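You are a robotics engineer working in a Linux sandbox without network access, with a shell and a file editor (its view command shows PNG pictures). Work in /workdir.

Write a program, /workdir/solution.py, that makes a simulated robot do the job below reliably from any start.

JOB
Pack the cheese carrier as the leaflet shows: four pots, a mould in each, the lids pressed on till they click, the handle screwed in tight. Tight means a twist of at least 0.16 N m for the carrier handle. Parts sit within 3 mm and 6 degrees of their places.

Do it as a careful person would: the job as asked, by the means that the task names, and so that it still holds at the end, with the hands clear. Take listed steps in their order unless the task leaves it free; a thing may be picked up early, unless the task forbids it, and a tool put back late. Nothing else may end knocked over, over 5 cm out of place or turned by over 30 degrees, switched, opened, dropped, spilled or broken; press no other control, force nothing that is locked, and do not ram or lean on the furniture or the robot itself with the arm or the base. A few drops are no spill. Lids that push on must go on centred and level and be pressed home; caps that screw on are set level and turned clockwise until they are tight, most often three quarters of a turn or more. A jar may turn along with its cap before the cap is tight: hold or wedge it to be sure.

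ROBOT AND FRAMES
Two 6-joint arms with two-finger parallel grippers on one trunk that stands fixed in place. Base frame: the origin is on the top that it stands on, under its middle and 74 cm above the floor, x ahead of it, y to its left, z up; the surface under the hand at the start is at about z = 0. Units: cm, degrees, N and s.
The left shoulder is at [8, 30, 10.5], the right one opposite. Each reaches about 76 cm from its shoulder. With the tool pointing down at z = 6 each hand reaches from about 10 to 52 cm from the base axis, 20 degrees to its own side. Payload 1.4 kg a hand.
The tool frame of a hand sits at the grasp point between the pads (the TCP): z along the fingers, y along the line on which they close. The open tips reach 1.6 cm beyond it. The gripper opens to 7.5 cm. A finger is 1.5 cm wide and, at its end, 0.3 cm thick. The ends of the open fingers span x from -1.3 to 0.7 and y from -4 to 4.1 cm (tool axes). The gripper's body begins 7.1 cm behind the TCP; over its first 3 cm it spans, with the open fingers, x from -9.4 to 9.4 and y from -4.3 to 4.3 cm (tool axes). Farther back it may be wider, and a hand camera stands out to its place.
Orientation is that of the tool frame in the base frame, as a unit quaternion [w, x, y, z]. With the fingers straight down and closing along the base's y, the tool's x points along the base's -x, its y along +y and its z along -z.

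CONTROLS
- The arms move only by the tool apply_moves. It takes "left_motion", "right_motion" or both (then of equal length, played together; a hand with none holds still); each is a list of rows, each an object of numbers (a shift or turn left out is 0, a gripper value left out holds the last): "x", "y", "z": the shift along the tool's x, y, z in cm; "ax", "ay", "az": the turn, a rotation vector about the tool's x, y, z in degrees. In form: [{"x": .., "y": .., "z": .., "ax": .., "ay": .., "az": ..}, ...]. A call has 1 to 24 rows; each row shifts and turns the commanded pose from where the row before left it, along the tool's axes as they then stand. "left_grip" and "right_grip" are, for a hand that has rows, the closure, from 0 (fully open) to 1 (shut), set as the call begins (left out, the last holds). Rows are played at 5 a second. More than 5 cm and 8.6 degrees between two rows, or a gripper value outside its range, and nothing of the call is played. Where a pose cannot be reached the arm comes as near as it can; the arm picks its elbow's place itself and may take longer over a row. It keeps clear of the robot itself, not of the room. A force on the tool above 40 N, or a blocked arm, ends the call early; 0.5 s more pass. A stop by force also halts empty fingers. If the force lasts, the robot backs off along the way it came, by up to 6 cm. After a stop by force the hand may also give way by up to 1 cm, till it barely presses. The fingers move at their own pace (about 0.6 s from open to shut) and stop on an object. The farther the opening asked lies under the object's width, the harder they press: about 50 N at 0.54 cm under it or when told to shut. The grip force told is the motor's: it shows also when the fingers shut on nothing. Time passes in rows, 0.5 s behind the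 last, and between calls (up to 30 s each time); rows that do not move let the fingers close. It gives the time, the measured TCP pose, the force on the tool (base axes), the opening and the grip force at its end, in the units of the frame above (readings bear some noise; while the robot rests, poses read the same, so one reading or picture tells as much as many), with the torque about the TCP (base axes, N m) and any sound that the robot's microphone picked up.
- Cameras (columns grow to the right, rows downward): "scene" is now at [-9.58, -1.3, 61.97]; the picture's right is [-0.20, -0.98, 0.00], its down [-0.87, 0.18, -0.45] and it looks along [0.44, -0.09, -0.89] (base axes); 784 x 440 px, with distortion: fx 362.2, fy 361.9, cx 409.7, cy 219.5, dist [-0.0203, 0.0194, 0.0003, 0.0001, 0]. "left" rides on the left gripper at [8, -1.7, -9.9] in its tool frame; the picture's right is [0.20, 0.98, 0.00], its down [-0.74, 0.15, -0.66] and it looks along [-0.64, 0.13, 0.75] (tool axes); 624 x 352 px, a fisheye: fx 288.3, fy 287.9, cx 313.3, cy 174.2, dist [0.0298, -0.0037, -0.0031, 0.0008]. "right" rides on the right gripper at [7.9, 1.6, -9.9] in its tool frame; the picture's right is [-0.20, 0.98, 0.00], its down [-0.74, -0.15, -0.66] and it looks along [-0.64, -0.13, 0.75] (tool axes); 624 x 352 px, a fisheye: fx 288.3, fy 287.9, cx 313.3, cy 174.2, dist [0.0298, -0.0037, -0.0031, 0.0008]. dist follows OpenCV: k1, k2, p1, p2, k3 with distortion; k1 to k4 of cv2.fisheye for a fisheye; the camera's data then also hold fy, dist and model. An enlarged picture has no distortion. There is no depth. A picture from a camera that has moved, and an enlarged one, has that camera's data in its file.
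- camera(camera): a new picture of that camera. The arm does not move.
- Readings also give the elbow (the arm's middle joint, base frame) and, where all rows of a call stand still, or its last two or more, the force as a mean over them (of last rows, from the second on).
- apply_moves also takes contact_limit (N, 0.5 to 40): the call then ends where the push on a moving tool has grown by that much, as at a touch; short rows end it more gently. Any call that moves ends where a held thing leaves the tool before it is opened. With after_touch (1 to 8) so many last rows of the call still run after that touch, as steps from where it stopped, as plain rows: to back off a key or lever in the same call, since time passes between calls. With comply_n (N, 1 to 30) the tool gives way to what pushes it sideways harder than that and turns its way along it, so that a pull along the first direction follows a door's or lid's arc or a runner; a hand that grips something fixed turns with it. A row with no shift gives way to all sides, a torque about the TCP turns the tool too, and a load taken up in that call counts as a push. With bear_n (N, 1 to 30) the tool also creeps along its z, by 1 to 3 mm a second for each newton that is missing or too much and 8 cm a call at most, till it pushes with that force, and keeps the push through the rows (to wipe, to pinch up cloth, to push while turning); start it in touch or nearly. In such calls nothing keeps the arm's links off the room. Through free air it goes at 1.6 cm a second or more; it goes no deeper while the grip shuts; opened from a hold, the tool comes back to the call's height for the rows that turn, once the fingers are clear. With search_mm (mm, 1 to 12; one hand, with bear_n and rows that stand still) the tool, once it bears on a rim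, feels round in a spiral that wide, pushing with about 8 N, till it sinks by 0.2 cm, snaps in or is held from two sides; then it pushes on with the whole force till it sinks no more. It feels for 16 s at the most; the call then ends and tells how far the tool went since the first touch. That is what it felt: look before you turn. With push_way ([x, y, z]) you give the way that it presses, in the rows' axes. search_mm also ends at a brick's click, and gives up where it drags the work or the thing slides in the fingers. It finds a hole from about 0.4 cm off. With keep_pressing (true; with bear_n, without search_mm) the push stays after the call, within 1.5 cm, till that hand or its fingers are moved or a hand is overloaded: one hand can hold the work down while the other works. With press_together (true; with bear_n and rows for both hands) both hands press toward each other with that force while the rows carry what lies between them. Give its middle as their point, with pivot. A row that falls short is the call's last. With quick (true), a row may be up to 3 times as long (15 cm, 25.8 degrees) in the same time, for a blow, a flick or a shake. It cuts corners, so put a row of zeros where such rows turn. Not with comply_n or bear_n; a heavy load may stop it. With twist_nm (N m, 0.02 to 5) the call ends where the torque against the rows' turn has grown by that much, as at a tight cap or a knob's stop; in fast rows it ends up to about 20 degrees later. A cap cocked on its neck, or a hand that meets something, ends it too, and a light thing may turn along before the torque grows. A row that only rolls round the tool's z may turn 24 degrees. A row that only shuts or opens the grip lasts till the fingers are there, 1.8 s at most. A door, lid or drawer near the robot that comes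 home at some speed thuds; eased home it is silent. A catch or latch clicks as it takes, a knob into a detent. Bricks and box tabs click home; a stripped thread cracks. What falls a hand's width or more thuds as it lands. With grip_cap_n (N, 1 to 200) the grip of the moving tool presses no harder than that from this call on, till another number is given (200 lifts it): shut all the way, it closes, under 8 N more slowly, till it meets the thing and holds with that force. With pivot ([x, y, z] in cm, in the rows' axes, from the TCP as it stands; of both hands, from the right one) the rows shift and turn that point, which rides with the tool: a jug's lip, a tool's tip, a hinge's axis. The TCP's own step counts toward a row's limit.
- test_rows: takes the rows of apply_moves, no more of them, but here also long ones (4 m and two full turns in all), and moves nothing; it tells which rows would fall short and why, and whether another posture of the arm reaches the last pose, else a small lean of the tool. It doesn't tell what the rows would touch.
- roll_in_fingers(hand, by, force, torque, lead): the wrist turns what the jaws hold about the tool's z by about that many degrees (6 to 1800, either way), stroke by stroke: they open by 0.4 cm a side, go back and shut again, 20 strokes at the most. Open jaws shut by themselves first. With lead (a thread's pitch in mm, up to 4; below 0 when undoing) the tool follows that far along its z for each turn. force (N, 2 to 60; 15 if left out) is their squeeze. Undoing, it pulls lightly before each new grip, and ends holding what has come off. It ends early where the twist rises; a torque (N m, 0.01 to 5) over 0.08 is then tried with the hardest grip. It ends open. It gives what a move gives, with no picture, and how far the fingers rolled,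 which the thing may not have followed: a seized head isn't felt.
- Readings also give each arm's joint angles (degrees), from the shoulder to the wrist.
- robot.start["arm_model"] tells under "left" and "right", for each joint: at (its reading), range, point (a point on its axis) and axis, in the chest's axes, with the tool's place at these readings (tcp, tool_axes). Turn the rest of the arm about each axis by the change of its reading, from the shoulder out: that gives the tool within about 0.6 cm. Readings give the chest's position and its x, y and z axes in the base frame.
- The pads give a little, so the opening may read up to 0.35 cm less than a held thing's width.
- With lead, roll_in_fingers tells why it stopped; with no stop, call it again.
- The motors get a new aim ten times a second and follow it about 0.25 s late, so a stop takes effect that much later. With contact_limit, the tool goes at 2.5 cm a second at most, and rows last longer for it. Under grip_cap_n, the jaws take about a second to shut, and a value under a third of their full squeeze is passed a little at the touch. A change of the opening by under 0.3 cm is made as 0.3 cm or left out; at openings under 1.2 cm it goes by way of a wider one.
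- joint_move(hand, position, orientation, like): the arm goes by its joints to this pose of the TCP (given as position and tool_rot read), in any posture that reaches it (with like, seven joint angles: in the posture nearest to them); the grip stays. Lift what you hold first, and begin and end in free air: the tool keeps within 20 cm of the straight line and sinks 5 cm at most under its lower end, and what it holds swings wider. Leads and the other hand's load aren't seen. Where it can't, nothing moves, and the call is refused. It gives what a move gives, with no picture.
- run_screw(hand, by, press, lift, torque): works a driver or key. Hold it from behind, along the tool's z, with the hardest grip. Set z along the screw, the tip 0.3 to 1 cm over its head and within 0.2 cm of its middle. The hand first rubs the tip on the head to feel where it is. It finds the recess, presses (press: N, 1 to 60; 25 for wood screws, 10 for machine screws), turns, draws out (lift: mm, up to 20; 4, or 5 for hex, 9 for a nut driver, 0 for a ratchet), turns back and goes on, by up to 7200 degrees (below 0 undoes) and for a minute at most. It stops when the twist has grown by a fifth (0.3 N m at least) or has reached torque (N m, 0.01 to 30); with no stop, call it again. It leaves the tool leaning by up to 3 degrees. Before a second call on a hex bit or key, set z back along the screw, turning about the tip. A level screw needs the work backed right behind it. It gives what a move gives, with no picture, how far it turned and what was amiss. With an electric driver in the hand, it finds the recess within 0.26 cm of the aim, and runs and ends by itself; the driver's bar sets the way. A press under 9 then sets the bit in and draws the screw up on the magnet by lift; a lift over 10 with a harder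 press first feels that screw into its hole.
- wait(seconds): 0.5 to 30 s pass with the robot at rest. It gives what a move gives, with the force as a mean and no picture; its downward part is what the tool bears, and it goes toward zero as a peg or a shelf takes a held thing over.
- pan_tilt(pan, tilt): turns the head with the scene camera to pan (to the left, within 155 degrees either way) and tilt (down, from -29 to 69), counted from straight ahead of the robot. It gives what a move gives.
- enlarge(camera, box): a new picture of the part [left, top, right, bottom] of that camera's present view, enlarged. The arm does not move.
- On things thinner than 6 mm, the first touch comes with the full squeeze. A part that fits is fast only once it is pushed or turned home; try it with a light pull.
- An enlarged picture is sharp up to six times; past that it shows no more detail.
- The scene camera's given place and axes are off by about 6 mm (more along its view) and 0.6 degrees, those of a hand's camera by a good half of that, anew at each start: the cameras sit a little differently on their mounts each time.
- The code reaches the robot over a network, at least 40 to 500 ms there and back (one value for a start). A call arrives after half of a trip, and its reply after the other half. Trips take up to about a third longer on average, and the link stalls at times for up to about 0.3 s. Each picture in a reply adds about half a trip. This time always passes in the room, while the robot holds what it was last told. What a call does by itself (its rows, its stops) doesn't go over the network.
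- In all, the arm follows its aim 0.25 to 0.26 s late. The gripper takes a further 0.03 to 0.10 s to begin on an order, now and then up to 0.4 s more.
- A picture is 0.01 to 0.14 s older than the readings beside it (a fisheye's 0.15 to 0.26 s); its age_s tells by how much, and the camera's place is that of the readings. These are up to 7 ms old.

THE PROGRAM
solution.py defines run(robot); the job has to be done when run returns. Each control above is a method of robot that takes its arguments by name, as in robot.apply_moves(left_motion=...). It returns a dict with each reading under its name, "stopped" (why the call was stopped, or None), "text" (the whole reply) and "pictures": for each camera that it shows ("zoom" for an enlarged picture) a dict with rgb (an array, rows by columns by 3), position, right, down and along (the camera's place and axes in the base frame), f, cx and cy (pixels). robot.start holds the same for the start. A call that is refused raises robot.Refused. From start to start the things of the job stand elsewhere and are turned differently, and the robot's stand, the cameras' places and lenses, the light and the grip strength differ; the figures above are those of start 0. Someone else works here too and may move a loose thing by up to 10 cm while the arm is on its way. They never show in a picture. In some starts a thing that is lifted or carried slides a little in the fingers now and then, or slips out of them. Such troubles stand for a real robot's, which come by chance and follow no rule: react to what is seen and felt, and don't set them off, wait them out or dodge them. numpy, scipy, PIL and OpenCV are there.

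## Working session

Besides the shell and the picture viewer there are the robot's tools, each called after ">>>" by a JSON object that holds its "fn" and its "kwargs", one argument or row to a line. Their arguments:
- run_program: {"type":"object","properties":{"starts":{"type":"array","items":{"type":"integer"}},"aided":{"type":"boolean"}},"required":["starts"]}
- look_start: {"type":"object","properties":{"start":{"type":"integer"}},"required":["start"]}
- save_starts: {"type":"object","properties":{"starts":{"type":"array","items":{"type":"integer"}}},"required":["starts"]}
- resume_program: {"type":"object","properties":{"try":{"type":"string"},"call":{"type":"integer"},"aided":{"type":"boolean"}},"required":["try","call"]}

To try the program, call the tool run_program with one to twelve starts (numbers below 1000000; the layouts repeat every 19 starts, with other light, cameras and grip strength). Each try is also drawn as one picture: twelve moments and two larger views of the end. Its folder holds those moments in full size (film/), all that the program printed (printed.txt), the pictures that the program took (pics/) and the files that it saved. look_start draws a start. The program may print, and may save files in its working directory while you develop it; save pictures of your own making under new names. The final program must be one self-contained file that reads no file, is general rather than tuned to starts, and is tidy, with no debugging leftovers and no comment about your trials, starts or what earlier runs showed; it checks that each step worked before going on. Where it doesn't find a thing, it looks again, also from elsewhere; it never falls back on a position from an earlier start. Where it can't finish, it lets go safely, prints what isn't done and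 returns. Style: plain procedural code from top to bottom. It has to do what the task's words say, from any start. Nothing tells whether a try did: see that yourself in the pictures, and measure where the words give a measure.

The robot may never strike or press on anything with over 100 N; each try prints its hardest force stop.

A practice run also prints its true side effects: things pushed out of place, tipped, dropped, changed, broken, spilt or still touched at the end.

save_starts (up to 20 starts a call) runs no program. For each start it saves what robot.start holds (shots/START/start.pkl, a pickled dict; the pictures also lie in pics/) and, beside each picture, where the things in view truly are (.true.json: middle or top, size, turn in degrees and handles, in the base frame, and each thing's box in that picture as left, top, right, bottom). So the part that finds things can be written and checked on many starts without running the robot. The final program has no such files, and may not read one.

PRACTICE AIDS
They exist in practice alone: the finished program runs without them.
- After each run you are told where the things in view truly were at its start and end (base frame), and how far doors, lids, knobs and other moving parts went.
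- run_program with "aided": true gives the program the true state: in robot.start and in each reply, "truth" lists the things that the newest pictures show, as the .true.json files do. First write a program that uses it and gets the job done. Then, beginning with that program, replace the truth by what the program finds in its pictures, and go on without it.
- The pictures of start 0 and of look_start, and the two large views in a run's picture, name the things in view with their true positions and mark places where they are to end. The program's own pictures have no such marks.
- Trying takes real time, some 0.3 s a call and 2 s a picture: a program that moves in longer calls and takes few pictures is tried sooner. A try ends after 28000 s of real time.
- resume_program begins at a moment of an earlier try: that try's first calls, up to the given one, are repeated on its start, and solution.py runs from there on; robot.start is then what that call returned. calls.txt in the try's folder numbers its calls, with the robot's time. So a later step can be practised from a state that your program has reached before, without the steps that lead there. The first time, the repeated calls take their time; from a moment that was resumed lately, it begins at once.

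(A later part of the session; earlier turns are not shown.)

```bash
cd /workdir; cat dev/core.py
```

```text
"""Packs the cheese carrier: pots, moulds, lids and handle. Units are cm, degrees and N, in the base frame."""
import cv2
import numpy as np
from scipy.ndimage import map_coordinates
from scipy.spatial import cKDTree
from scipy.spatial.transform import Rotation

# ---------------------------------------------------------------- the things

UP = np.array([0.0, 0.0, 1.0])

# Per part: its hand, number and height; what it goes onto, its foot's height over the carrier's plate, how deep it
# goes in and with what play; where it is gripped when it stands and when it lies (height on the part, depth on the
# pad, width there); the tilt from which it settles upright by itself, and the tilts at which it can rest on a table.
PARTS = {
    "pot": dict(hand="left", count=4, height=5.0, onto="socket", seat=0.0, depth=1.6, play=0.25,
                standing=(4.0, 0.3, 5.35), lying=(3.3, 0.3, 5.25), steady=27, rests=(0, 88, 180)),
    "mould": dict(hand="right", count=4, height=5.2, onto="pot", seat=1.2, depth=3.82, play=0.25,
                  standing=(4.55, 0.3, 5.35), lying=(4.4, 0.3, 5.35), steady=22, rests=(0, 83, 180)),
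    "lid": dict(hand="right", count=4, height=2.2, onto="mould", seat=6.0, depth=0.4, play=0.13,
                standing=(1.9, 0.75, 1.85), lying=(0.6, 0.7, 5.5), steady=70, rests=(0, 143, 180)),
    "handle": dict(hand="right", count=1, height=10.5, onto="boss", seat=1.56, depth=0.8, play=0.13,
                   standing=(9.35, 0.2, 2.9), lying=(9.3, 0.65, 2.9), steady=0, rests=(0, 90)),
}

# The four sockets and the middle of the carrier's plate.
PLACES = np.array([(4.39, 4.39, 1.4), (4.39, -4.39, 1.4), (-4.39, 4.39, 1.4), (-4.39, -4.39, 1.4), (0.0, 0.0, 1.4)])
MIDDLE = 4
CARRIER = [("boss" if k == MIDDLE else "socket", foot) for k, foot in enumerate(PLACES)]

# Outline of one open finger near its tip, in the tool frame.
FINGER_LINES = np.array([[(0.45, 4.07, 1.6), (0.6, 4.35, -0.72)], [(0.6, 4.35, -0.72), (0.7, 4.76, -2.5)],
                         [(-0.38, 3.75, 1.5), (-2.92, 3.75, -1.5)], [(0.45, 3.75, 1.6), (0.45, 4.07, 1.6)],
                         [(0.45, 3.75, 1.6), (-0.38, 3.75, 1.6)]])

# Turned shapes, in cm from their foot: sharp rims (height, radius) and walls (height, radius, height, radius).
SHAPES = {
    "pot": {"rims": [(5.0, 2.675), (5.0, 2.4), (0.15, 2.47)], "walls": [(0.15, 2.47, 5.0, 2.675)]},
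    "mould": {"rims": [(5.2, 2.675), (5.2, 2.37), (3.82, 2.675), (0.16, 2.07)],
              "walls": [(3.82, 2.675, 5.2, 2.675), (0.16, 2.07, 3.82, 2.27)]},
    "lid": {"rims": [(0.7, 2.65), (0.49, 2.75), (2.2, 0.79), (0.7, 0.77), (1.91, 0.93)],
            "walls": [(0.49, 2.75, 0.7, 2.65), (0.7, 0.77, 1.91, 0.77), (1.91, 0.93, 2.2, 0.79)]},
    "handle": {"rims": [(0.0, 1.39), (1.1, 1.39), (8.33, 1.47), (10.47, 1.28)],
               "walls": [(0.0, 1.39, 1.1, 1.39), (1.1, 1.39, 1.6, 0.6), (1.6, 0.6, 7.42, 0.6), (7.42, 0.68, 8.33, 1.47),
                         (8.33, 1.47, 10.33, 1.47), (10.33, 1.47, 10.47, 1.28)]},
    "socket": {"rims": [(1.56, 3.19), (1.56, 2.79), (0.0, 3.19)], "walls": [(0.0, 3.19, 1.56, 3.19)]},
    "boss": {"rims": [(1.56, 1.33), (0.0, 1.38), (2.33, 0.3)], "walls": [(0.0, 1.38, 1.56, 1.38), (1.56, 0.38, 2.3, 0.38)]},
    "fingers": {"rims": [], "walls": [], "lines": np.vstack([FINGER_LINES, FINGER_LINES * [1, -1, 1]])},
}

# Rings (height, radius) just under the coloured surface of each part.
PAINT = {"pot": [(0.8, 2.0), (2.6, 2.1), (4.4, 2.2), (3.0, 0.8)], "mould": [(1.0, 1.6), (4.8, 2.2), (4.8, 0.9)],
         "lid": [(0.6, 2.3), (0.6, 1.6), (1.5, 0.4)], "handle": [(8.8, 1.0), (10.0, 1.0), (9.4, 0.4)]}


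def unit(v):
    return v / np.linalg.norm(v, axis=-1, keepdims=True)


def turn(vector):
    return Rotation.from_rotvec(np.asarray(vector, float), degrees=True).as_matrix()


def between(a, b):
    """The shortest turn that takes direction a to direction b."""
    return Rotation.align_vectors([b], [a])[0].as_matrix()


def ring(height, radius, count):
    angles = np.linspace(0, 2 * np.pi, count, endpoint=False)
    return np.c_[radius * np.cos(angles), radius * np.sin(angles), np.full(count, height)]


def compass(direction):
    return np.degrees(np.arctan2(direction[1], direction[0]))


def thing(parts, place, axes=None):
    """A rigid group of shapes: one shape's name, or a list of (name, foot in the group's own frame)."""
    if isinstance(parts, str):
        parts = [(parts, np.zeros(3))]
    return {"name": parts[0][0], "parts": parts, "p": np.array(place, float), "R": np.eye(3) if axes is None else axes}


def middle(item):
    return item["p"] + item["R"][:, 2] * (PARTS[item["name"]]["height"] / 2 if item["name"] in PARTS else 0)


def apart(one, other):
    return np.linalg.norm(middle(one) - middle(other))


def tilt_of(item):
    return np.degrees(np.arccos(np.clip(item["R"][2, 2], -1, 1)))


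def lowest(item):
    axis = item["R"][:, 2]
    return item["p"][2] + min(z * axis[2] - r * np.hypot(*axis[:2]) for z, r in SHAPES[item["name"]]["rims"] + [(0, 1)])


def resting(name, tilt, heading, spot):
    """The part tipped toward the heading, with its middle over the spot and its lowest point at the spot's height."""
    item = thing(name, np.zeros(3), turn([0, 0, heading]) @ turn([0, tilt, 0]))
    return dict(item, p=spot - np.append(middle(item)[:2], lowest(item)))


# ---------------------------------------------------------------- finding things in pictures

def project(view, points):
    """Pixels of base-frame points in an enlarged (distortion-free) picture."""
    d = points - view["position"]
    depth = np.maximum(d @ view["along"], 0.5)
    return np.stack([view["cx"] + view["f"] * (d @ view["right"]) / depth,
                     view["cy"] + view["f"] * (d @ view["down"]) / depth], -1)


def find_edges(view):
    """Adds the picture's edge points, and per edge direction the distance to the nearest of them."""
    image = cv2.GaussianBlur(np.sqrt(view["rgb"].astype(np.float32) + 12.0) * 20.0, (0, 0), 1.1)
    gx, gy = cv2.Sobel(image, cv2.CV_32F, 1, 0), cv2.Sobel(image, cv2.CV_32F, 0, 1)
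    xx, yy, xy = (gx * gx).mean(2), (gy * gy).mean(2), (gx * gy).mean(2)
    angle = 0.5 * np.arctan2(2 * xy, xx - yy)
    strength = np.sqrt(0.5 * (xx + yy + np.hypot(xx - yy, 2 * xy)))
    low = max(9.0, 2.2 * float(np.median(strength)))
    crest = cv2.Canny((8 * strength * np.cos(angle)).astype(np.int16), (8 * strength * np.sin(angle)).astype(np.int16),
                      8 * low, 16 * low, L2gradient=True)
    v, u = np.nonzero(crest)
    a = angle[v, u]
    before, after = (map_coordinates(strength, [v + s * np.sin(a), u + s * np.cos(a)], order=1, mode="nearest")
                     for s in (-1, 1))
    shift = np.clip(0.5 * (after - before) / np.maximum(2 * strength[v, u] - before - after, 1e-3), -0.7, 0.7)
    view["edges"] = np.c_[u + shift * np.cos(a), v + shift * np.sin(a)]
    view["tree"] = cKDTree(np.c_[view["edges"], 6 * np.cos(2 * a), 6 * np.sin(2 * a)])
    view["gaps"] = np.empty((8,) + crest.shape, np.float32)
    for k in range(8):
        alike = np.cos(2 * a - k * np.pi / 4) > 0.75
        blank = np.ones(crest.shape, np.uint8)
        blank[v[alike], u[alike]] = 0
        view["gaps"][k] = cv2.distanceTransform(blank, cv2.DIST_L2, 3)
    view.setdefault("clear", np.ones(crest.shape, bool))
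    r, g, b = cv2.split(cv2.GaussianBlur(view["rgb"].astype(np.float32), (0, 0), 1.5) + 2.0)
    warm, cool = (g - b) / np.maximum(r - b, 1e-3), (g - r) / np.maximum(b - r, 1e-3)
    view["tints"] = {"pot": (b < 0.75 * r) & (warm > -0.25) & (warm < 0.38),
                     "handle": (b < 0.8 * r) & (warm > 0.34) & (warm < 0.8) & (r > 30),
                     "lid": (r < 0.8 * b) & (cool > -0.1) & (cool < 0.46),
                     "mould": (np.minimum(r, b) > 0.72 * np.maximum(r, b)) & (g > 45)}


def hidden(points, eye, item, margin):
    """Which points the item's walls, grown by the margin, hide from the eye."""
    out = np.zeros(len(points), bool)
    start, way = (eye - item["p"]) @ item["R"], (points - eye) @ item["R"]
    rise = np.where(np.abs(way[:, 2]) < 1e-6, 1e-6, way[:, 2])
    for name, foot in item["parts"]:
        o = start - foot
        for z0, r0, z1, r1 in SHAPES[name]["walls"]:
            flare = (r1 - r0) / (z1 - z0)
            radius, growth = r0 + margin + flare * (o[2] - z0), flare * rise
            a = way[:, 0] ** 2 + way[:, 1] ** 2 - growth ** 2
            b = way[:, :2] @ o[:2] - radius * growth
            low, high = (z0 - margin - o[2]) / rise, (z1 + margin - o[2]) / rise
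            enter, leave = np.maximum(np.minimum(low, high), 0), np.minimum(np.maximum(low, high), 1)
            t = np.stack([enter, leave, np.clip(-b / np.maximum(a, 1e-9), enter, leave)])
            out |= (enter < leave) & ((a * t * t + 2 * b * t).min(0) + o[:2] @ o[:2] < radius ** 2)
    return out


def outline(view, item, others=(), spacing=0.3):
    """The item's edges that the view should show: points and their directions, in the item's frame."""
    eye = (view["position"] - item["p"]) @ item["R"]
    points, ways = [], []
    for name, foot in item["parts"]:
        for height, radius in SHAPES[name]["rims"]:
            rim = ring(height, radius, int(2 * np.pi * radius / spacing) + 1)
            points.append(foot + rim)
            ways.append(np.cross(UP, rim) / radius)
        for a, b in np.array(SHAPES[name].get("lines", ())):
            share = np.linspace(0, 1, 2 * int(np.linalg.norm(b - a) / spacing * 2) + 3)[1::2]
            points.append(foot + a + np.outer(share, b - a))
            ways.append(np.tile(unit(b - a), (len(share), 1)))
        o = eye - foot
        for z0, r0, z1, r1 in SHAPES[name]["walls"]:
            flare, z = (r1 - r0) / (z1 - z0), np.arange(z0 + spacing / 2, z1 - 0.1, spacing)
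            cosine = (r0 + flare * (o[2] - z0)) / max(np.hypot(o[0], o[1]), 1e-6)
            for side in (-1, 1) if abs(cosine) < 0.95 else ():
                a = np.arctan2(o[1], o[0]) + side * np.arccos(cosine)
                way = np.array([flare * np.cos(a), flare * np.sin(a), 1.0])
                points.append(foot + [r0 * np.cos(a), r0 * np.sin(a), z0] + np.outer(z - z0, way))
                ways.append(np.tile(unit(way), (len(z), 1)))
    points, ways = np.vstack(points), np.vstack(ways)
    world = points @ item["R"].T + item["p"]
    keep = ~hidden(world, view["position"], item, -0.04)
    for other in others:
        keep &= ~hidden(world, view["position"], other, 0.12)
    points, ways, world = points[keep], ways[keep], world[keep]
    # Where a rim is seen edge-on its points crowd together; only one of them per cell of the picture counts.
    cell = 0.6 * spacing * view["f"] / max((middle(item) - view["position"]) @ view["along"], 1.0)
    first = np.unique(np.floor(project(view, world) / cell) @ [1.0, 1e4], return_index=True)[1]
    return points[first], ways[first]


def in_view(view, pixels):
    """Rounded pixel indices, and which of them lie in the picture and clear of the fingers."""
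    rows, columns = view["clear"].shape
    u, v = np.rint(pixels[..., 0]).astype(int), np.rint(pixels[..., 1]).astype(int)
    inside = (u > 1) & (u < columns - 2) & (v > 1) & (v < rows - 2)
    u, v = np.clip(u, 0, columns - 1), np.clip(v, 0, rows - 1)
    return u, v, inside & view["clear"][v, u]


def edge_normals(view, world, ways):
    pixels = project(view, world)
    step = project(view, world + 0.02 * ways) - pixels
    return pixels, np.arctan2(step[..., 0], -step[..., 1])


def match(view, item, points, ways, shifts, reach):
    """For each shift of the item, the share of its outline that lies within reach (pixels) of like edges."""
    world = points @ item["R"].T + item["p"]
    _, angle = edge_normals(view, world, ways @ item["R"].T)
    u, v, seen = in_view(view, project(view, world + shifts[:, None]))
    gap = view["gaps"][np.rint(angle * 8 / np.pi).astype(int) % 8, v, u]
    return (np.maximum(0, 1 - gap / reach) * seen).sum(1) / np.maximum(seen.sum(1), 0.5 * len(points) + 1)


def refine(view, item, others=(), slack=(1.0, 1.0, 1.0, 4.0, 4.0, 4.0), reaches=(5, 4, 3, 2.2, 1.6, 1.2, 1.2)):
    """Fits the item's pose to the edges; slack is how far it may be off (cm along, degrees about x, y, z)."""
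    item = dict(item)
    moved, stiffness = np.zeros(6), np.diag(4.0 / np.square(slack))
    for k, reach in enumerate(reaches):
        if k in (0, 3):
            points, ways = outline(view, item, others)
            if len(points) < 30:
                return dict(item, fit=0.0, count=0)
        world = points @ item["R"].T + item["p"]
        centre = world.mean(0)
        pixels, angle = edge_normals(view, world, ways @ item["R"].T)
        normal = np.c_[np.cos(angle), np.sin(angle)]
        seen = in_view(view, pixels)[2]
        distance, nearest = view["tree"].query(np.c_[pixels, 6 * np.cos(2 * angle), 6 * np.sin(2 * angle)])
        error = ((view["edges"][nearest] - pixels) * normal).sum(1)
        weight = seen * (distance < 2 * reach + 2.5) / (1 + (error / reach) ** 2) ** 2
        slope = np.stack([((project(view, world + 0.01 * e) - pixels) * normal).sum(1) * 100 for e in np.eye(3)], 1)
        jacobian = np.c_[slope, np.radians(np.cross(world - centre, slope))]
        step = np.linalg.solve(jacobian.T @ (jacobian * weight[:, None]) + stiffness,
                               jacobian.T @ (weight * error) - stiffness @ moved)
        moved += step
        item["p"] = centre + step[:3] + turn(step[3:]) @ (item["p"] - centre)
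        item["R"] = turn(step[3:]) @ item["R"]
    item["count"] = int(seen.sum())
    item["fit"] = float((seen * (distance < 4) / (1 + (error / 1.5) ** 4)).sum() / max(seen.sum(), 0.4 * len(points)))
    return item


def best_fit(*items):
    return max(items, key=lambda item: item["fit"])


def locate(view, item, others=(), spread=1.5, slack=(1.0, 1.0, 1.0, 4.0, 4.0, 4.0), tries=6):
    """Searches a cube of half-width spread round the item's pose and refines the best few matches."""
    points, ways = outline(view, item, others, 0.45)
    if len(points) < 8:
        return dict(item, fit=0.0, count=0)
    sight = unit(points.mean(0) @ item["R"].T + item["p"] - view["position"])
    across = unit(np.cross(sight, view["down"]))
    flat, deep = np.linspace(-spread, spread, 25), np.linspace(-spread, spread, 9)
    shifts = np.stack(np.meshgrid(flat, flat, deep), -1).reshape(-1, 3) @ [across, np.cross(sight, across), sight]
    scale = view["f"] / ((item["p"] - view["position"]) @ view["along"])
    score = match(view, item, points, ways, shifts, max(3.0, scale * spread / 10))
    found = []
    for _ in range(tries):
        best = shifts[score.argmax()]
        found.append(refine(view, dict(item, p=item["p"] + best), others, slack))
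        off = shifts - best
        score[np.linalg.norm(off - 0.75 * np.outer(off @ sight, sight), axis=1) < 0.14 * spread] = -1
    best = best_fit(*found)
    return best_fit(best, refine(view, best, others, slack, (14, 12, 10, 8, 7, 6, 5, 4, 3, 2.2, 1.6, 1.2, 1.2)))


def tinted(view, item, others=(), shifts=np.zeros((1, 3)), density=16):
    """For each shift of the item, the share of what is to be seen of it that has its colour."""
    name = item["name"]
    if name not in PAINT:
        return np.ones(len(shifts))
    spots = np.vstack([ring(*circle, density) for circle in PAINT[name]]) @ item["R"].T + item["p"] + shifts[:, None]
    u, v, seen = in_view(view, project(view, spots))
    for other in others:
        seen &= ~hidden(spots.reshape(-1, 3), view["position"], other, 0.0).reshape(seen.shape)
    return (view["tints"][name][v, u] & seen).sum(1) / np.maximum(seen.sum(1), 0.35 * seen.shape[1])


def worth(item):
    """How much of the picture a fit explains, less what it lacks."""
    return item["count"] * (item["fit"] - 0.45)


def shown(view, item, others):
    """Whether the picture shows most of the fitted item, and in its colour; white proves less than other colours."""
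    least = 0.8 if item["name"] == "mould" else 0.45
    return (item["count"] > 0.5 * len(outline(view, item)[0]) and tinted(view, item, others)[0] > least
            and tinted(view, item)[0] > 0.72 * least)


def polish(view, item, others, slack):
    """Improves a rough fit, also by trying it turned a little where the slack allows that."""
    item = max(item, locate(view, item, others, 0.8, slack), key=worth)
    for angle in (24, 12) if min(slack[3:]) > 10 and tinted(view, item)[0] > 0.8 else ():
        centre, spins = middle(item), [turn(angle * item["R"] @ axle) for axle in ring(0, 1, 6)]
        turned = [dict(item, p=centre + spin @ (item["p"] - centre), R=spin @ item["R"]) for spin in spins]
        item = max([item] + [locate(view, other, others, 0.8, slack, tries=1) for other in turned], key=worth)
    return item


def in_line(view, item, other):
    sight = unit(middle(item) - view["position"])
    return np.linalg.norm(np.cross(middle(other) - middle(item), sight)) < 2.3


def scan(view, postures, centre, half, slack, others=(), tries=14, step=0.4):
    """Slides each posture of a thing over the table, half (x, y) to each side of the centre; gives the best fits."""
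    tile = np.arange(-5.0, 5.0, step)
    shifts = np.stack(np.meshgrid(tile, tile, [0.0]), -1).reshape(-1, 3)
    peaks = []
    for x in centre[0] + np.arange(5 - half[0], half[0], 10.0):
        for y in centre[1] + np.arange(5 - half[1], half[1], 10.0):
            for posture in postures:
                probe = dict(posture, p=posture["p"] + [x, y, 0])
                likely = shifts[tinted(view, probe, (), shifts, 3) > 0.55]
                likely = likely[tinted(view, probe, others, likely, 3) > 0.55] if len(likely) else likely
                depth = (probe["p"] - view["position"]) @ view["along"]
                if len(likely) and depth > 5:
                    points, ways = outline(view, probe, spacing=0.6)
                    score = match(view, probe, points, ways, likely, max(3.0, view["f"] * step / depth))
                    while score.max() > 0.25:
                        best = likely[score.argmax()]
                        peaks.append(((score.max() - 0.2) * len(points) ** 0.5, dict(probe, p=probe["p"] + best)))
                        score[np.linalg.norm(likely - best, axis=1) < 4] = 0
    chosen = []
    for _, item in sorted(peaks, key=lambda peak: -peak[0]):
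        if len(chosen) < tries and sum(apart(item, c) < 2.5 for c in chosen) < min(len(postures), 5):
            chosen.append(item)
    found = []
    for item in sorted((refine(view, c, others, slack) for c in chosen), key=worth, reverse=True):
        if item["fit"] > 0.4 and all(apart(item, c) > 3.5 for c in found):
            item = polish(view, item, others, slack)
        if shown(view, item, others) and all(apart(item, c) > 3.5 and not in_line(view, item, c) for c in found):
            found.append(item)
    return found
```

```bash
cd /workdir; cat dev/arm.py
```

```text
# ---------------------------------------------------------------- arms

state = {}
SIDE = {"left": 1, "right": -1}
JOINTS = [0, 1, 3, 4, 5, 6]
STIFFNESS = np.array([80.0, 80.0, 80.0, 40.0, 10.0, 10.0]) * 100  # of the joints, N cm per radian
WRIST = np.array([-4.45, 0.0, -16.3])
PITCH_LEVER = 23.8
# How far to its side of the carrier a hand may roam; on the left a counter stands beside the work top.
ROOM_BESIDE = {"left": 40.0, "right": 58.0}
# Farther ahead than this the work top holds other things, among them the leaflet with its drawings of the parts.
ROOM_AHEAD = 45.0
OPEN = 7.5
CAMERA = {"left": np.array([8.0, -1.7, -9.9]), "right": np.array([7.9, 1.6, -9.9])}
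SQUEEZE = 35
# One finger as balls (x, y from its pad, z, radius) and as slices (z, front x, back x, thickness).
FINGER_BALLS = np.array([(0.05, 0.15, 1.3, 0.35), (-0.3, 0.25, 0.0, 0.55), (-1.0, 0.4, -2.0, 1.0),
                         (-0.3, 1.0, -4.7, 1.2), (-4.2, 0.8, -5.0, 1.2), (-8.0, 0.8, -7.0, 1.4)])
FINGER_SLICES = ((1.7, 0.5, -0.45, 0.35), (-0.7, 0.65, -2.3, 0.65), (-6.3, 1.0, -7.0, 2.3))


class Trouble(Exception):
    """A step did not work out and may be tried again."""


def call(name, **arguments):
    try:
        reply = getattr(state["robot"], name)(**arguments)
    except state["robot"].Refused as refusal:
        raise Trouble(f"{name} was refused: {refusal}")
    if "clock" in reply:
        state["reading"] = reply
    state["heard"] += str(reply.get("heard", ""))
    dbg_call(name, arguments, reply)  #D
    return reply


def reading(hand, name):
    return np.array(state["reading"][hand + "_" + name], float)


def read_axes(hand):
    return Rotation.from_quat(np.roll(reading(hand, "tool_rot"), -1)).as_matrix()


def wrist_axles(hand, place, axes):
    """The axes about which the wrist pitches, yaws and rolls at this pose."""
    pitch = unit(np.cross(UP, place + axes @ WRIST - np.append(arm_foot(hand), 0)))
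    return np.array([pitch, unit(np.cross(axes[:, 2], pitch)), axes[:, 2]])


def droop(hand, place, axes):
    """How far the wrist's skew in pitch shifts a leaning tool, compared with one that points straight down."""
    return np.radians(state[hand]["skew"][0]) * PITCH_LEVER * np.cross(wrist_axles(hand, place, axes)[0], axes[:, 2] + UP)


def pose(hand):
    """The TCP's place and the tool's axes, corrected by the wrist's skew that its camera has shown."""
    place, axes = reading(hand, "position"), read_axes(hand)
    axes = turn(state[hand]["skew"] @ wrist_axles(hand, place, axes)) @ axes
    return place + droop(hand, place, axes), axes


def as_read(hand, place, axes):
    """What the tool's place and axes read when it truly stands so."""
    spot, read = place, axes
    for _ in range(3):
        spot = place - droop(hand, spot, axes)
        read = turn(-state[hand]["skew"] @ wrist_axles(hand, spot, read)) @ axes
    return spot, read


def leaning(heading, lean):
    """Tool axes with the fingers closing level, pointing down and by lean degrees toward the heading."""
    return turn([0, 0, heading]) @ turn([0, -lean, 0]) @ np.diag([-1.0, 1.0, -1.0])


def heading_of(axes):
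    return compass(axes[:, 1]) - 90


def wrapped(angle):
    return (angle + 180) % 360 - 180


def arm_foot(hand):
    return np.array(state["model"][hand]["point"][0][:2]) + state["chest"][:2]


def bearing(hand, place):
    return compass(place[:2] - arm_foot(hand))


def chain(hand, angles):
    """The TCP's place, the tool's axes and the Jacobian at these joint angles."""
    model = state["model"][hand]
    spin, shift, lines = np.eye(3), np.zeros(3), []
    for joint, angle in zip(JOINTS, angles):
        point, axle = model["point"][joint] + state["chest"], np.array(model["axis"][joint])
        lines.append((spin @ point + shift, spin @ axle))
        step = turn(axle * (angle - model["at"][joint]))
        spin, shift = spin @ step, shift + spin @ (point - step @ point)
    tcp = spin @ (model["tcp"] + state["chest"]) + shift
    points, axles = np.array(lines).transpose(1, 0, 2)
    return tcp, spin @ np.array(model["tool_axes"]).T, np.c_[np.cross(axles, tcp - points), axles].T


def joint_room(hand, place, axes):
    """Degrees left to the nearest joint limit, or to a stretched elbow, at this pose; negative if out of reach."""
    limits = np.array(state["model"][hand]["range"])[JOINTS]
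    limits[2, 0] = 40.0
    (place, axes), swing = as_read(hand, place, axes), bearing(hand, place)
    spins = np.array(state["model"][hand]["axis"])[:, 2]
    roll = np.clip(wrapped(heading_of(axes) - swing), -110, 110)
    angles = np.array([swing * np.sign(spins[0]), 15.0, 90.0, 50.0, 90.0, roll * SIDE[hand]])
    weights = np.repeat([1.0, 20.0], 3)
    for _ in range(25):
        tcp, tool, jacobian = chain(hand, angles)
        error = weights * np.append(place - tcp, Rotation.from_matrix(axes @ tool.T).as_rotvec())
        if np.linalg.norm(error) < 0.1:
            dbg_angles[:] = angles  #D
            return float(np.minimum(angles - limits[:, 0], limits[:, 1] - angles).min())
        jacobian = weights[:, None] * jacobian
        step = np.degrees(np.linalg.solve(jacobian.T @ jacobian + 0.5 * np.eye(6), jacobian.T @ error))
        angles += step * min(1.0, 30 / np.abs(step).max())
    return -90.0
dbg_angles = np.zeros(6)  #D


def move(hand, *poses, pace=3.0, swing=8.0, rest=0, opening=None, **limits):
    """Moves the TCP straight through the poses, at most pace cm and swing degrees a row, then rests some rows.

    Tells whether one of the given limits stopped it."""
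    place, axes, rows = reading(hand, "position"), read_axes(hand), []
    for goal, goal_axes in (as_read(hand, *each) for each in poses):
        way = goal - place
        spin = Rotation.from_matrix(axes.T @ goal_axes).as_rotvec(degrees=True)
        count = int(max(1, np.ceil(np.linalg.norm(way) / pace), np.ceil(np.linalg.norm(spin) / swing)))
        for _ in range(count):
            rows.append(dict(zip(("x", "y", "z", "ax", "ay", "az"), (np.append(way @ axes, spin) / count).tolist())))
            axes = axes @ turn(spin / count)
        place = goal
    rows += [{"z": 0.0}] * rest
    jaws = {} if opening is None else {hand + "_grip": 1 - opening / OPEN}
    rows = dbg_drop(hand, rows, jaws)  #D
    for first in range(0, len(rows), 24):
        reply = call("apply_moves", **{hand + "_motion": rows[first:first + 24]}, **jaws, **limits)
        stopped = reply["stopped"]
        if state[hand]["held"] and ("left the tool" in str(stopped) or not gripping(hand)):
            name, state[hand]["held"] = state[hand]["held"]["name"], None
            state["fallen"][name] = reading(hand, "position")
            state.update(dropped=name, searched=False)
            raise Trouble(f"the {name} slipped out of the fingers")
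        if stopped:
            state[hand]["wound"] = np.zeros(6)
            if not limits:
                raise Trouble(f"a move was cut short ({stopped})")
            return True
        if any("out of reach" in key for key in reply) and np.linalg.norm(reading(hand, "position") - place) > 1.5:
            state[hand]["out of reach"].append(poses[-1])
            raise Trouble(f"the {hand} arm fell short")
    return False


def settle(hand, place, axes, within=0.08, tries=3):
    """Takes out what friction left of the last move."""
    for _ in range(tries):
        now, now_axes = pose(hand)
        if np.linalg.norm(now - place) < within and Rotation.from_matrix(now_axes.T @ axes).magnitude() < 0.02:
            return
        move(hand, (place, axes))


def spring(hand, force):
    """How far the command has to lie beyond the tool (cm, degrees) for the soft joints to push straight down."""
    jacobian = chain(hand, reading(hand, "joint angles")[JOINTS])[2]
    give = jacobian @ (-force * jacobian[2] / STIFFNESS)
    return np.append(give[:3], np.degrees(give[3:]))


def press(hand, force, over=None, **options):
    """Pushes down on what the hand touches with about this force, steering the TCP back over the given place."""
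    place, axes = pose(hand)
    more = spring(hand, force) - state[hand]["wound"]
    state[hand]["wound"] = spring(hand, force)
    drift = 0 if over is None else (over - place) * [1, 1, 0]
    move(hand, (place + more[:3] + drift, turn(more[3:]) @ axes), pace=0.7, rest=1, **options)


def bearing_force(hand):
    """The upward force on the resting tool."""
    call("apply_moves", **{hand + "_motion": [{"z": 0.0}] * 3})
    dbg("mean force", reading(hand, "mean force"))  #D
    return reading(hand, "mean force")[2]


def set_jaws(hand, opening, force=200):
    call("apply_moves", **{hand + "_motion": [{"z": 0.0}], hand + "_grip": 1 - opening / OPEN}, grip_cap_n=force)


def gripping(hand):
    return reading(hand, "gripper_force") > 3 and reading(hand, "grip_width") > 0.8


def rise(hand, by, **options):
    place, axes = pose(hand)
    move(hand, (place + by * UP, axes), pace=1.5, **options)


def in_hand(hand, item):
    """The item's pose in the tool frame."""
    place, axes = pose(hand)
    return dict(item, p=(item["p"] - place) @ axes, R=axes.T @ item["R"])


def at_tool(item, place, axes):
    """The base-frame pose of an item given in the tool frame."""
    return dict(item, p=place + axes @ item["p"], R=axes @ item["R"])


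def packed(carrier):
    """The carrier with all that has been put into it."""
    return dict(carrier, parts=CARRIER + [(name, PLACES[k] + PARTS[name]["seat"] * UP) for name, k in state["placed"]])


def loose(name):
    return [item for item in state["loose"] if item["name"] == name]


def missing(name):
    """How many parts of this kind are neither packed, held nor known to lie somewhere."""
    held = state[PARTS[name]["hand"]]["held"]
    names = [kind for kind, _ in state["placed"]] + [item["name"] for item in state["loose"] + [held] if item]
    return PARTS[name]["count"] - names.count(name)


def own_body():
    """The arms' feet and the trunk, as upright posts (x, y, radius, top)."""
    return np.array([(*arm_foot(side), 5.5, 16.0) for side in SIDE] + [(*state["chest"][:2], 6.0, 60.0)])


def obstacles(hand, skip=None):
    """The robot's own body and what is known to be on the table, as upright posts."""
    posts = list(own_body())
    items = [item for item in state["loose"] if not skip or apart(item, skip) > 3]
    for item in items + ([packed(state[hand]["carrier"])] if state[hand]["carrier"] else []):
        for name, foot in item["parts"]:
            for z0, r0, z1, r1 in SHAPES[name]["walls"]:
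                for z in np.linspace(z0, z1, 3) if tilt_of(item) > 20 else (z1,):
                    x, y, top = item["p"] + item["R"] @ (foot + z * UP)
                    posts.append((x, y, max(r0, r1), top + max(r0, r1) * np.hypot(*item["R"][:2, 2])))
    return np.array(posts)


def with_floor(posts, height):
    return np.vstack([posts, (0, 0, 200, height)])


def clearance(hand, place, axes, opening, posts, held=None):
    """The least gap between the posts and the hand's camera, its fingers (if an opening is given) or a held part."""
    balls = [[(*CAMERA[hand] + (0.3, 0, -0.4), 1.9)]]
    balls += [(FINGER_BALLS + [0, opening / 2, 0, 0]) * [1, side, 1, 1] for side in (1, -1) if opening]
    for height, radius in SHAPES[held["name"]]["rims"] if held else ():
        balls.append(np.c_[ring(height, radius, 8) @ held["R"].T + held["p"], np.full(8, 0.2)])
    balls = np.vstack(balls)
    centres = balls[:, :3] @ axes.T + place
    beside = np.linalg.norm(centres[:, None, :2] - posts[:, :2], axis=2) - posts[:, 2]
    above = centres[:, 2:] - posts[:, 3]
    gaps = np.hypot(np.maximum(beside, 0), np.maximum(above, 0)) + np.minimum(np.maximum(beside, above), 0)
    return float((gaps.min(1) - balls[:, 3]).min())


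def within_reach(hand, place, axes):
    """The pose, leaned outward as far as the arm needs to get there."""
    pitch = wrist_axles(hand, place, axes)[0]
    leaned = (turn(-lean * pitch) @ axes for lean in range(0, 45, 3))
    return place, next((tool for tool in leaned if joint_room(hand, place, tool) > 3), axes)


def travel(hand, place, axes, opening=None):
    """Goes to a pose up, across and down, no higher than it takes to clear what stands between."""
    (start, start_axes), held, foot = pose(hand), state[hand]["held"], arm_foot(hand)
    first, last = bearing(hand, start), bearing(hand, place)
    swing = last + wrapped(heading_of(axes) - last) - first - wrapped(heading_of(start_axes) - first)
    lean = Rotation.from_matrix(start_axes.T @ turn([0, 0, -swing]) @ axes).as_rotvec(degrees=True)
    count = int(np.ceil(max(np.linalg.norm((place - start)[:2]) / 3, np.hypot(swing, np.linalg.norm(lean)) / 8, 1)))
    nearest = min(np.linalg.norm(start[:2] - foot), np.linalg.norm(place[:2] - foot), 24.0)
    all_known = held and missing("pot" if hand == "left" else "mould") <= 0
    posts = obstacles(hand)
    table = state[hand]["carrier"]["p"][2] if state[hand]["carrier"] else 0
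    posts = with_floor(posts[posts[:, 3] < 15], table + (2.6 if all_known else 5.8))
    width = max(float(reading(hand, "grip_width")), opening or 0)
    route, heights = [], []
    for share in np.linspace(0, 1, count + 1):
        out = (start + share * (place - start))[:2] - foot
        spot = foot + unit(out) * max(np.linalg.norm(out), nearest)
        tool = turn([0, 0, share * swing]) @ start_axes @ turn(share * lean)
        height = start[2] + share * (place[2] - start[2])
        while height < 26 and clearance(hand, np.append(spot, height), tool, width, posts, held) < 1.5:
            height += 0.4
        route.append((spot, tool))
        heights.append(height)
    heights = np.array([max(heights[max(k - 1, 0):k + 2]) for k in range(count + 1)])
    heights[[0, -1]] = np.maximum(heights[[0, -1]], (start[2], place[2]))
    heights = np.minimum(np.maximum.accumulate(heights), np.maximum.accumulate(heights[::-1])[::-1])
    stops = [within_reach(hand, np.append(spot, height), tool) for (spot, tool), height in zip(route, heights)]
    leave = [stops[0]] * 2 if heights[0] > start[2] + 0.3 else []
    arrive = [stops[-1], (place, axes)] if heights[-1] > place[2] + 0.1 else []
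    move(hand, *leave, *stops[1:], *arrive, pace=3.5, swing=8.4, rest=1, opening=opening)


def park(hand, outward, distance=20):
    """Holds the hand out of the way, swung outward by so many degrees, but never beyond the work top's side."""
    room = ROOM_BESIDE[hand] + SIDE[hand] * (state["carrier"]["p"][1] - arm_foot(hand)[1]) if state["carrier"] else 0
    if room < distance:
        outward = min(outward, np.degrees(np.arcsin(max(room / distance, -1))))
    heading = SIDE[hand] * outward
    place = np.append(arm_foot(hand), 17.0) + turn([0, 0, heading]) @ [distance, 0, 0]
    travel(hand, place, leaning(heading, 10), OPEN)


# ---------------------------------------------------------------- cameras

CLOSE, WIDE, WIDEST = (150, 0, 470, 200), (115, 0, 505, 250), (60, 0, 564, 300)


def survey(target, half_width):
    """An enlarged picture by the head camera that covers half_width cm to each side of the target."""
    head = state["head"]
    sight = target - head["position"]
    tilt = np.degrees(np.arctan2(-sight[2], np.hypot(sight[0], sight[1])))
    call("pan_tilt", pan=float(compass(sight)), tilt=float(min(tilt, 68.0)))
    half = min(head["f"] * half_width / np.linalg.norm(sight), 340.0)
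    box = [head["cx"] - half, head["cy"] - 0.56 * half, head["cx"] + half, head["cy"] + 0.56 * half]
    view = dict(call("enlarge", camera="scene", box=[int(edge) for edge in box])["pictures"]["zoom"])
    view["position"] = view["position"] + state["head offset"] * np.array(view["along"])
    find_edges(view)
    return view


def look(hand, box=CLOSE):
    """An enlarged picture by a hand's camera, placed by where it shows the fingertips, with the fingers masked."""
    view = dict(call("enlarge", camera=hand, box=list(box))["pictures"]["zoom"])
    find_edges(view)
    mounts, opening = state[hand]["mounts"], float(reading(hand, "grip_width"))
    place, axes = pose(hand)
    view["position"] = (view["position"] - reading(hand, "position")) @ read_axes(hand)
    for key in ("right", "down", "along"):
        view[key] = view[key] @ read_axes(hand)
    if opening > OPEN - 0.1 and len(mounts) < 5:
        tips = locate(view, thing("fingers", np.zeros(3)), spread=1.1, slack=(0.4, 0.4, 0.4, 0.2, 0.2, 0.2), tries=10)
        dbg("tips", tips["p"], tips["fit"])  #D
        if tips["fit"] > 0.55:
            mounts.append(tips["p"])
    if mounts:
        view["position"] = view["position"] - np.median(mounts, axis=0)
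    covered = np.zeros(view["clear"].shape, np.uint8)
    for side in (-1, 1):
        slices = [[(x, side * (opening / 2 + y), z) for x in (front, back) for y in (0, thick)]
                  for z, front, back, thick in FINGER_SLICES]
        for near, far in zip(slices, slices[1:]):
            cv2.fillConvexPoly(covered, cv2.convexHull(project(view, np.array(near + far)).astype(np.int32)), 1)
    view["clear"] = cv2.dilate(covered, np.ones((9, 9), np.uint8)) == 0
    view["position"] = place + axes @ view["position"]
    for key in ("right", "down", "along"):
        view[key] = axes @ view[key]
    return view


def level(hand, view, upright):
    """Corrects the hand's tilt, and its picture's, so that a thing known to stand upright does; gives that thing."""
    place, axes = pose(hand)
    tilt = Rotation.from_matrix(between(upright["R"][:, 2], UP)).as_rotvec(degrees=True)
    state[hand]["skew"] = state[hand]["skew"] + tilt[:2] @ np.linalg.pinv(wrist_axles(hand, place, axes)[:, :2])
    state[hand]["levelled"] = True
    new_place, fix = pose(hand)[0], pose(hand)[1] @ axes.T
    view["position"] = new_place + fix @ (view["position"] - place)
    for key in ("right", "down", "along"):
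        view[key] = fix @ view[key]
    dbg("level", Rotation.from_matrix(fix).as_rotvec(degrees=True), "skew", state[hand]["skew"], "q", reading(hand, "joint angles")[JOINTS].round(0), "at", upright["p"])  #D
    return dict(upright, p=new_place + fix @ (upright["p"] - place), R=fix @ upright["R"])
```

```bash
cd /workdir; cat dev/dbg.py; ls runs/017_start232 | head -30; ls runs/017_start232 | wc -l; grep -E "Trouble|CHECK|PLAN|RIGHTING|DROP|STOP|visit|head offset|nocarrier" runs/017_start232/log.txt | cut -c1-210 | head -70
```

```text
import pickle, time, os, signal  #D
np.set_printoptions(precision=2, suppress=True, linewidth=200)  #D
DBG = {"n": 0, "t": time.time(), "log": [], "first": 0}  #D
import builtins  #D
def print(*a, **k):  #D
    if __name__ == "built": return builtins.print(*a, **k)  #D
    with open("log.txt", "a") as f: builtins.print(*a, file=f)  #D
    if str(a[0]).startswith(("Trouble", "Not done", "The carrier", "WATCHDOG")): builtins.print(*a, **k)  #D
def dbg_alarm(*a):  #D
    print("WATCHDOG", flush=True); dbg_flush(); os._exit(3)  #D
signal.signal(signal.SIGALRM, dbg_alarm); signal.alarm(WALL)  #D
def dbg_flush():  #D
    pickle.dump(DBG["log"], open("log.pkl", "wb"))  #D
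def dbg(*a):  #D
    print("   ", *[round(x, 2) if isinstance(x, float) else x for x in a])  #D
def dbg_call(name, args, r):  #D
    DBG["n"] += 1  #D
    if time.time() - DBG["t"] > WALL or DBG["n"] - DBG["first"] > 1200: dbg_alarm()  #D
    known = ("stopped", "text", "clock", "pictures", "truth", "chest position", "chest axes", "head pan, tilt", "taken")  #D
    extra = {k: v for k, v in r.items() if k not in known and not k.startswith(("left_", "right_", "stopped")) and "joints allow" not in k}  #D
    if r.get("truth"): DBG["truth"] = r["truth"] if isinstance(r["truth"], list) else r["truth"].get("things", [])  #D
    if name in ("enlarge", "pan_tilt"):  #D
        return  #D
    DBG["log"].append((DBG["n"], name, args, {k: v for k, v in r.items() if k != "pictures"}))  #D
    hand = args.get("hand") or ("left" if "left_motion" in args else "right")  #D
    opts = {k: (len(v) if k.endswith("motion") else np.round(v, 2) if not isinstance(v, str) else v) for k, v in args.items()}  #D
    print(f"#{DBG['n']} t={r.get('clock')} w={time.time()-DBG['t']:.0f}", name if name != "apply_moves" else "", " ".join(f"{k}={v}" for k, v in opts.items()), "->", r.get(hand + "_position"), "F", r.get(hand + "_contact_force"), "T", r.get(hand + "_torque"), "w", r.get(hand + "_grip_width"), r.get(hand + "_gripper_force"), ("STOP " + str(r["stopped"])) if r["stopped"] else "", extra or "")  #D
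def dbg_show(tag, view, items, others=()):  #D
    im = view["rgb"].copy()  #D
    cols = [(255, 255, 0), (255, 0, 255), (0, 255, 255), (0, 255, 0)]  #D
    for i, it in enumerate(items):  #D
        P, _ = outline(view, it, [o for o in list(items) + list(others) if o is not it])  #D
        u, v, seen = in_view(view, project(view, P @ it["R"].T + it["p"]))  #D
        for a, b in zip(u[seen], v[seen]): im[b:b + 2, a:a + 2] = cols[i % 4]  #D
    cv2.putText(im, " ".join(f"{it.get('fit', 0):.2f}" for it in items), (5, im.shape[0] - 8), 0, 0.6, (0, 255, 0), 2)  #D
    cv2.imwrite(f"v{DBG['n']:03d}_{tag}.jpg", im[:, :, ::-1], [1, 85])  #D
    with open(f"v{DBG['n']:03d}_{tag}.pkl", "wb") as f:  #D
        pickle.dump({"view": {k: view[k] for k in ("position", "right", "down", "along", "f", "cx", "cy")}, "png": cv2.imencode(".png", view["rgb"])[1], "clear": np.packbits(view["clear"]), "items": items, "others": list(others), "truth": DBG["truth"], "placed": list(state["placed"]), "carrier": state["carrier"]}, f)  #D
    print(f"    v{DBG['n']}", tag, "; ".join(f"{it['p']} {it['R'][:, 2]} fit {it.get('fit', 0):.2f}/{it.get('count', 0)}" for it in items[:6]))  #D
def dbg_save(tag):  #D
    keep = {k: v for k, v in state.items() if k not in ("robot", "reading")}  #D
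    keep["head"] = {k: v for k, v in keep["head"].items() if k != "rgb"}  #D
    keep["reading"] = {k: v for k, v in state["reading"].items() if k not in ("pictures", "arm_model")}  #D
    pickle.dump(keep, open(f"state_{DBG['n']}.pkl", "wb")); dbg_flush()  #D
    print("SAVED", tag, DBG["n"], flush=True)  #D
def dbg_load():  #D
    if RESUME is None: return False  #D
    import base64  #D
    state.update(pickle.loads(base64.b64decode(RESUME[1]))); DBG["n"] = DBG["first"] = RESUME[0]  #D
    for h in SIDE:  #D
        state[h].setdefault("out of reach", [])  #D
        if np.shape(state[h]["skew"]) == (3, 3):  #D
            A = read_axes(h); v = A @ Rotation.from_matrix(state[h]["skew"]).as_rotvec(degrees=True)  #D
            state[h]["skew"] = v @ np.linalg.inv(wrist_axles(h, reading(h, "position"), A)); state["head offset"] = -2.4; state["loose"] = []  #D
    return True  #D
DBG["carries"] = {}; DBG["armed"] = None; DBG["truth"] = []  #D
print("BEGAN", time.strftime("%H:%M:%S"))  #D
def dbg_arm(name):  #D
    k = DBG["carries"][name] = DBG["carries"].get(name, 0) + 1  #D
    if DROPS.get("random") and "done" not in DROPS:  #D
        g = np.random.default_rng(int(abs(state["head"]["position"][1]) * 1e4) + DROPS["random"])  #D
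        DROPS.update({"done": 1, "pot": (int(g.integers(1, 8)),), "mould": (int(g.integers(1, 5)),), "lid": (int(g.integers(1, 5)),), ("handle", "rhandle")[int(g.integers(2))]: (1,)})  #D
        print("DROPS", DROPS)  #D
    if k in DROPS.get(name, ()):  #D
        seed = int(abs(state["head"]["position"][0]) * 1e4) + k + len(name) * 17  #D
        DBG["armed"] = np.random.default_rng(seed).uniform(*DROP_SHARE)  #D
def dbg_drop(hand, rows, jaws):  #D
    if DBG["armed"] is None: return rows  #D
    share, DBG["armed"] = DBG["armed"], None  #D
    n = max(2, int(share * (len(rows) - 2)))  #D
    print("DROP at row", n, "of", len(rows))  #D
    for first in range(0, n, 24): call("apply_moves", **{hand + "_motion": rows[first:min(first + 24, n)]})  #D
    w = float(reading(hand, "grip_width"))  #D
    call("apply_moves", **{hand + "_motion": rows[n:n + 2], hand + "_grip": 1 - min(w + 1.2, OPEN) / OPEN})  #D
    jaws[hand + "_grip"] = 1.0  #D
    return [{"z": 0.0}] * 3  #D
def dbg_true(name, near):  #D
    ts = [t for t in DBG["truth"] if name in t["name"] and (name != "carrier" or "handle" not in t["name"])]  #D
    return min(ts, key=lambda t: np.linalg.norm(np.array(t["centre"]) - near), default=None)  #D
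def dbg_truth(view, held, below, place):  #D
    h = dbg_true(held["name"], middle(held)); c = dbg_true("carrier", below["p"])  #D
    if not h or not c: return  #D
    if below["name"] in PARTS:  #D
        b = dbg_true(below["name"], middle(below))  #D
        if not b: return  #D
        tb = np.array(b["centre"])  #D
    else:  #D
        tb = np.array([*c["centre"][:2], 0]) + turn([0, 0, (c["yaw"] + 45) % 90 - 45]) @ PLACES[place]  #D
    err = (middle(held) - middle(below)) - (np.array(h["centre"]) - tb)  #D
    hand = PARTS[held["name"]]["hand"]; ax = pose(hand)[1]  #D
    print("    AIM", held["name"], place, "lean", round(float(np.degrees(np.arccos(-ax[2, 2])))), "err along/side/up", err @ turn([0, 0, heading_of(ax)]), "true rel", (np.array(h["centre"]) - tb) @ turn([0, 0, heading_of(ax)]), "tilt", h["tilt"], round(tilt_of(held), 1))  #D
calls.txt
film
film.png
log.pkl
log.txt
pics
printed.txt
solution.py
state_116.pkl
state_136.pkl
state_159.pkl
state_16.pkl
state_169.pkl
state_19.pkl
state_199.pkl
state_201.pkl
state_207.pkl
state_213.pkl
state_217.pkl
state_32.pkl
state_68.pkl
state_89.pkl
v002_carrier.jpg
v002_carrier.pkl
v004_visit.jpg
v004_visit.pkl
v007_loose_pot.jpg
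v007_loose_pot.pkl
v009_loose_pot.jpg
v009_loose_pot.pkl
194
    head offset 0.14 0.95
    v4 visit [ 31.83 -16.52   0.5 ] [-0. -0.  1.] fit 0.88/701
    PLAN pot 1 [38.68 -1.51  0.98] 40 -43.95 -58.99
DROPS {'random': 1, 'done': 1, 'pot': (1,), 'mould': (2,), 'lid': (2,), 'handle': (1,)}
DROP at row 9 of 14
Trouble: the pot slipped out of the fingers
    v19 nocarrier [ 31.85 -16.78   0.71] [0.   0.01 1.  ] fit 0.32/112
Trouble: the carrier is no longer where it was seen
    head offset 0.15 0.87
    v25 visit [ 31.79 -16.46   0.64] [0. 0. 1.] fit 0.80/695
Trouble: the pot is no longer where it was seen
    PLAN pot 1 [38.89  6.96  1.  ] 40 -35.0 -59.07
#51 t=99.3 w=186  left_motion=4 contact_limit=10 -> [36.08, -20.38, 7.97] F [-0.7, -0.2, 0.7] T [0.02, 0.02, 0.02] w 5.18 30.9 STOP stopped in row 4 (left hand): the force on the tool changed by as much as was 
    CHECK pot [-0.    0.01  0.02] [-0.18  0.12]
    PLAN pot 0 [ 37.19 -14.22   3.7 ] 30 -54.8 -53.99
    CHECK pot [0.   0.06 0.03] [-0.07  0.14]
    PLAN pot 3 [38.92 15.52  0.88] 35 -23.72 -66.72
    CHECK pot [ 0.02 -0.    0.01] [-0.13  0.42]
    PLAN pot 2 [37.89 24.9   0.81] 15 -9.06 -63.21
    CHECK pot [-0.01  0.03  0.05] [0.1  0.02]
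    v139 visit [ 32.48 -16.65   0.32] [-0.  0.  1.] fit 0.90/943
    PLAN mould 0 [ 39.71 -30.76   0.92] 15 -1.27 29.89
    CHECK mould [ 0.05 -0.11  0.07] [-0.74  0.61]
    PLAN mould 1 [ 39.77 -38.93   0.99] 15 -14.79 15.95
DROP at row 7 of 10
Trouble: the mould slipped out of the fingers
    CHECK mould [-0.07  0.06 -1.07] [-1.11  0.88]
    RIGHTING mould [ 34.69 -13.31  11.59] [ 0.47  0.16 -0.87] 18.86 10 [ 18.38 -19.26   4.33] [-0.31  0.92 -0.26] -251.41 [-0.26  0.78 -0.57]
Trouble: the mould is no longer where it was seen
Trouble: the mould is no longer where it was seen
Trouble: the mould is no longer where it was seen
Trouble: the mould is no longer where it was seen
```

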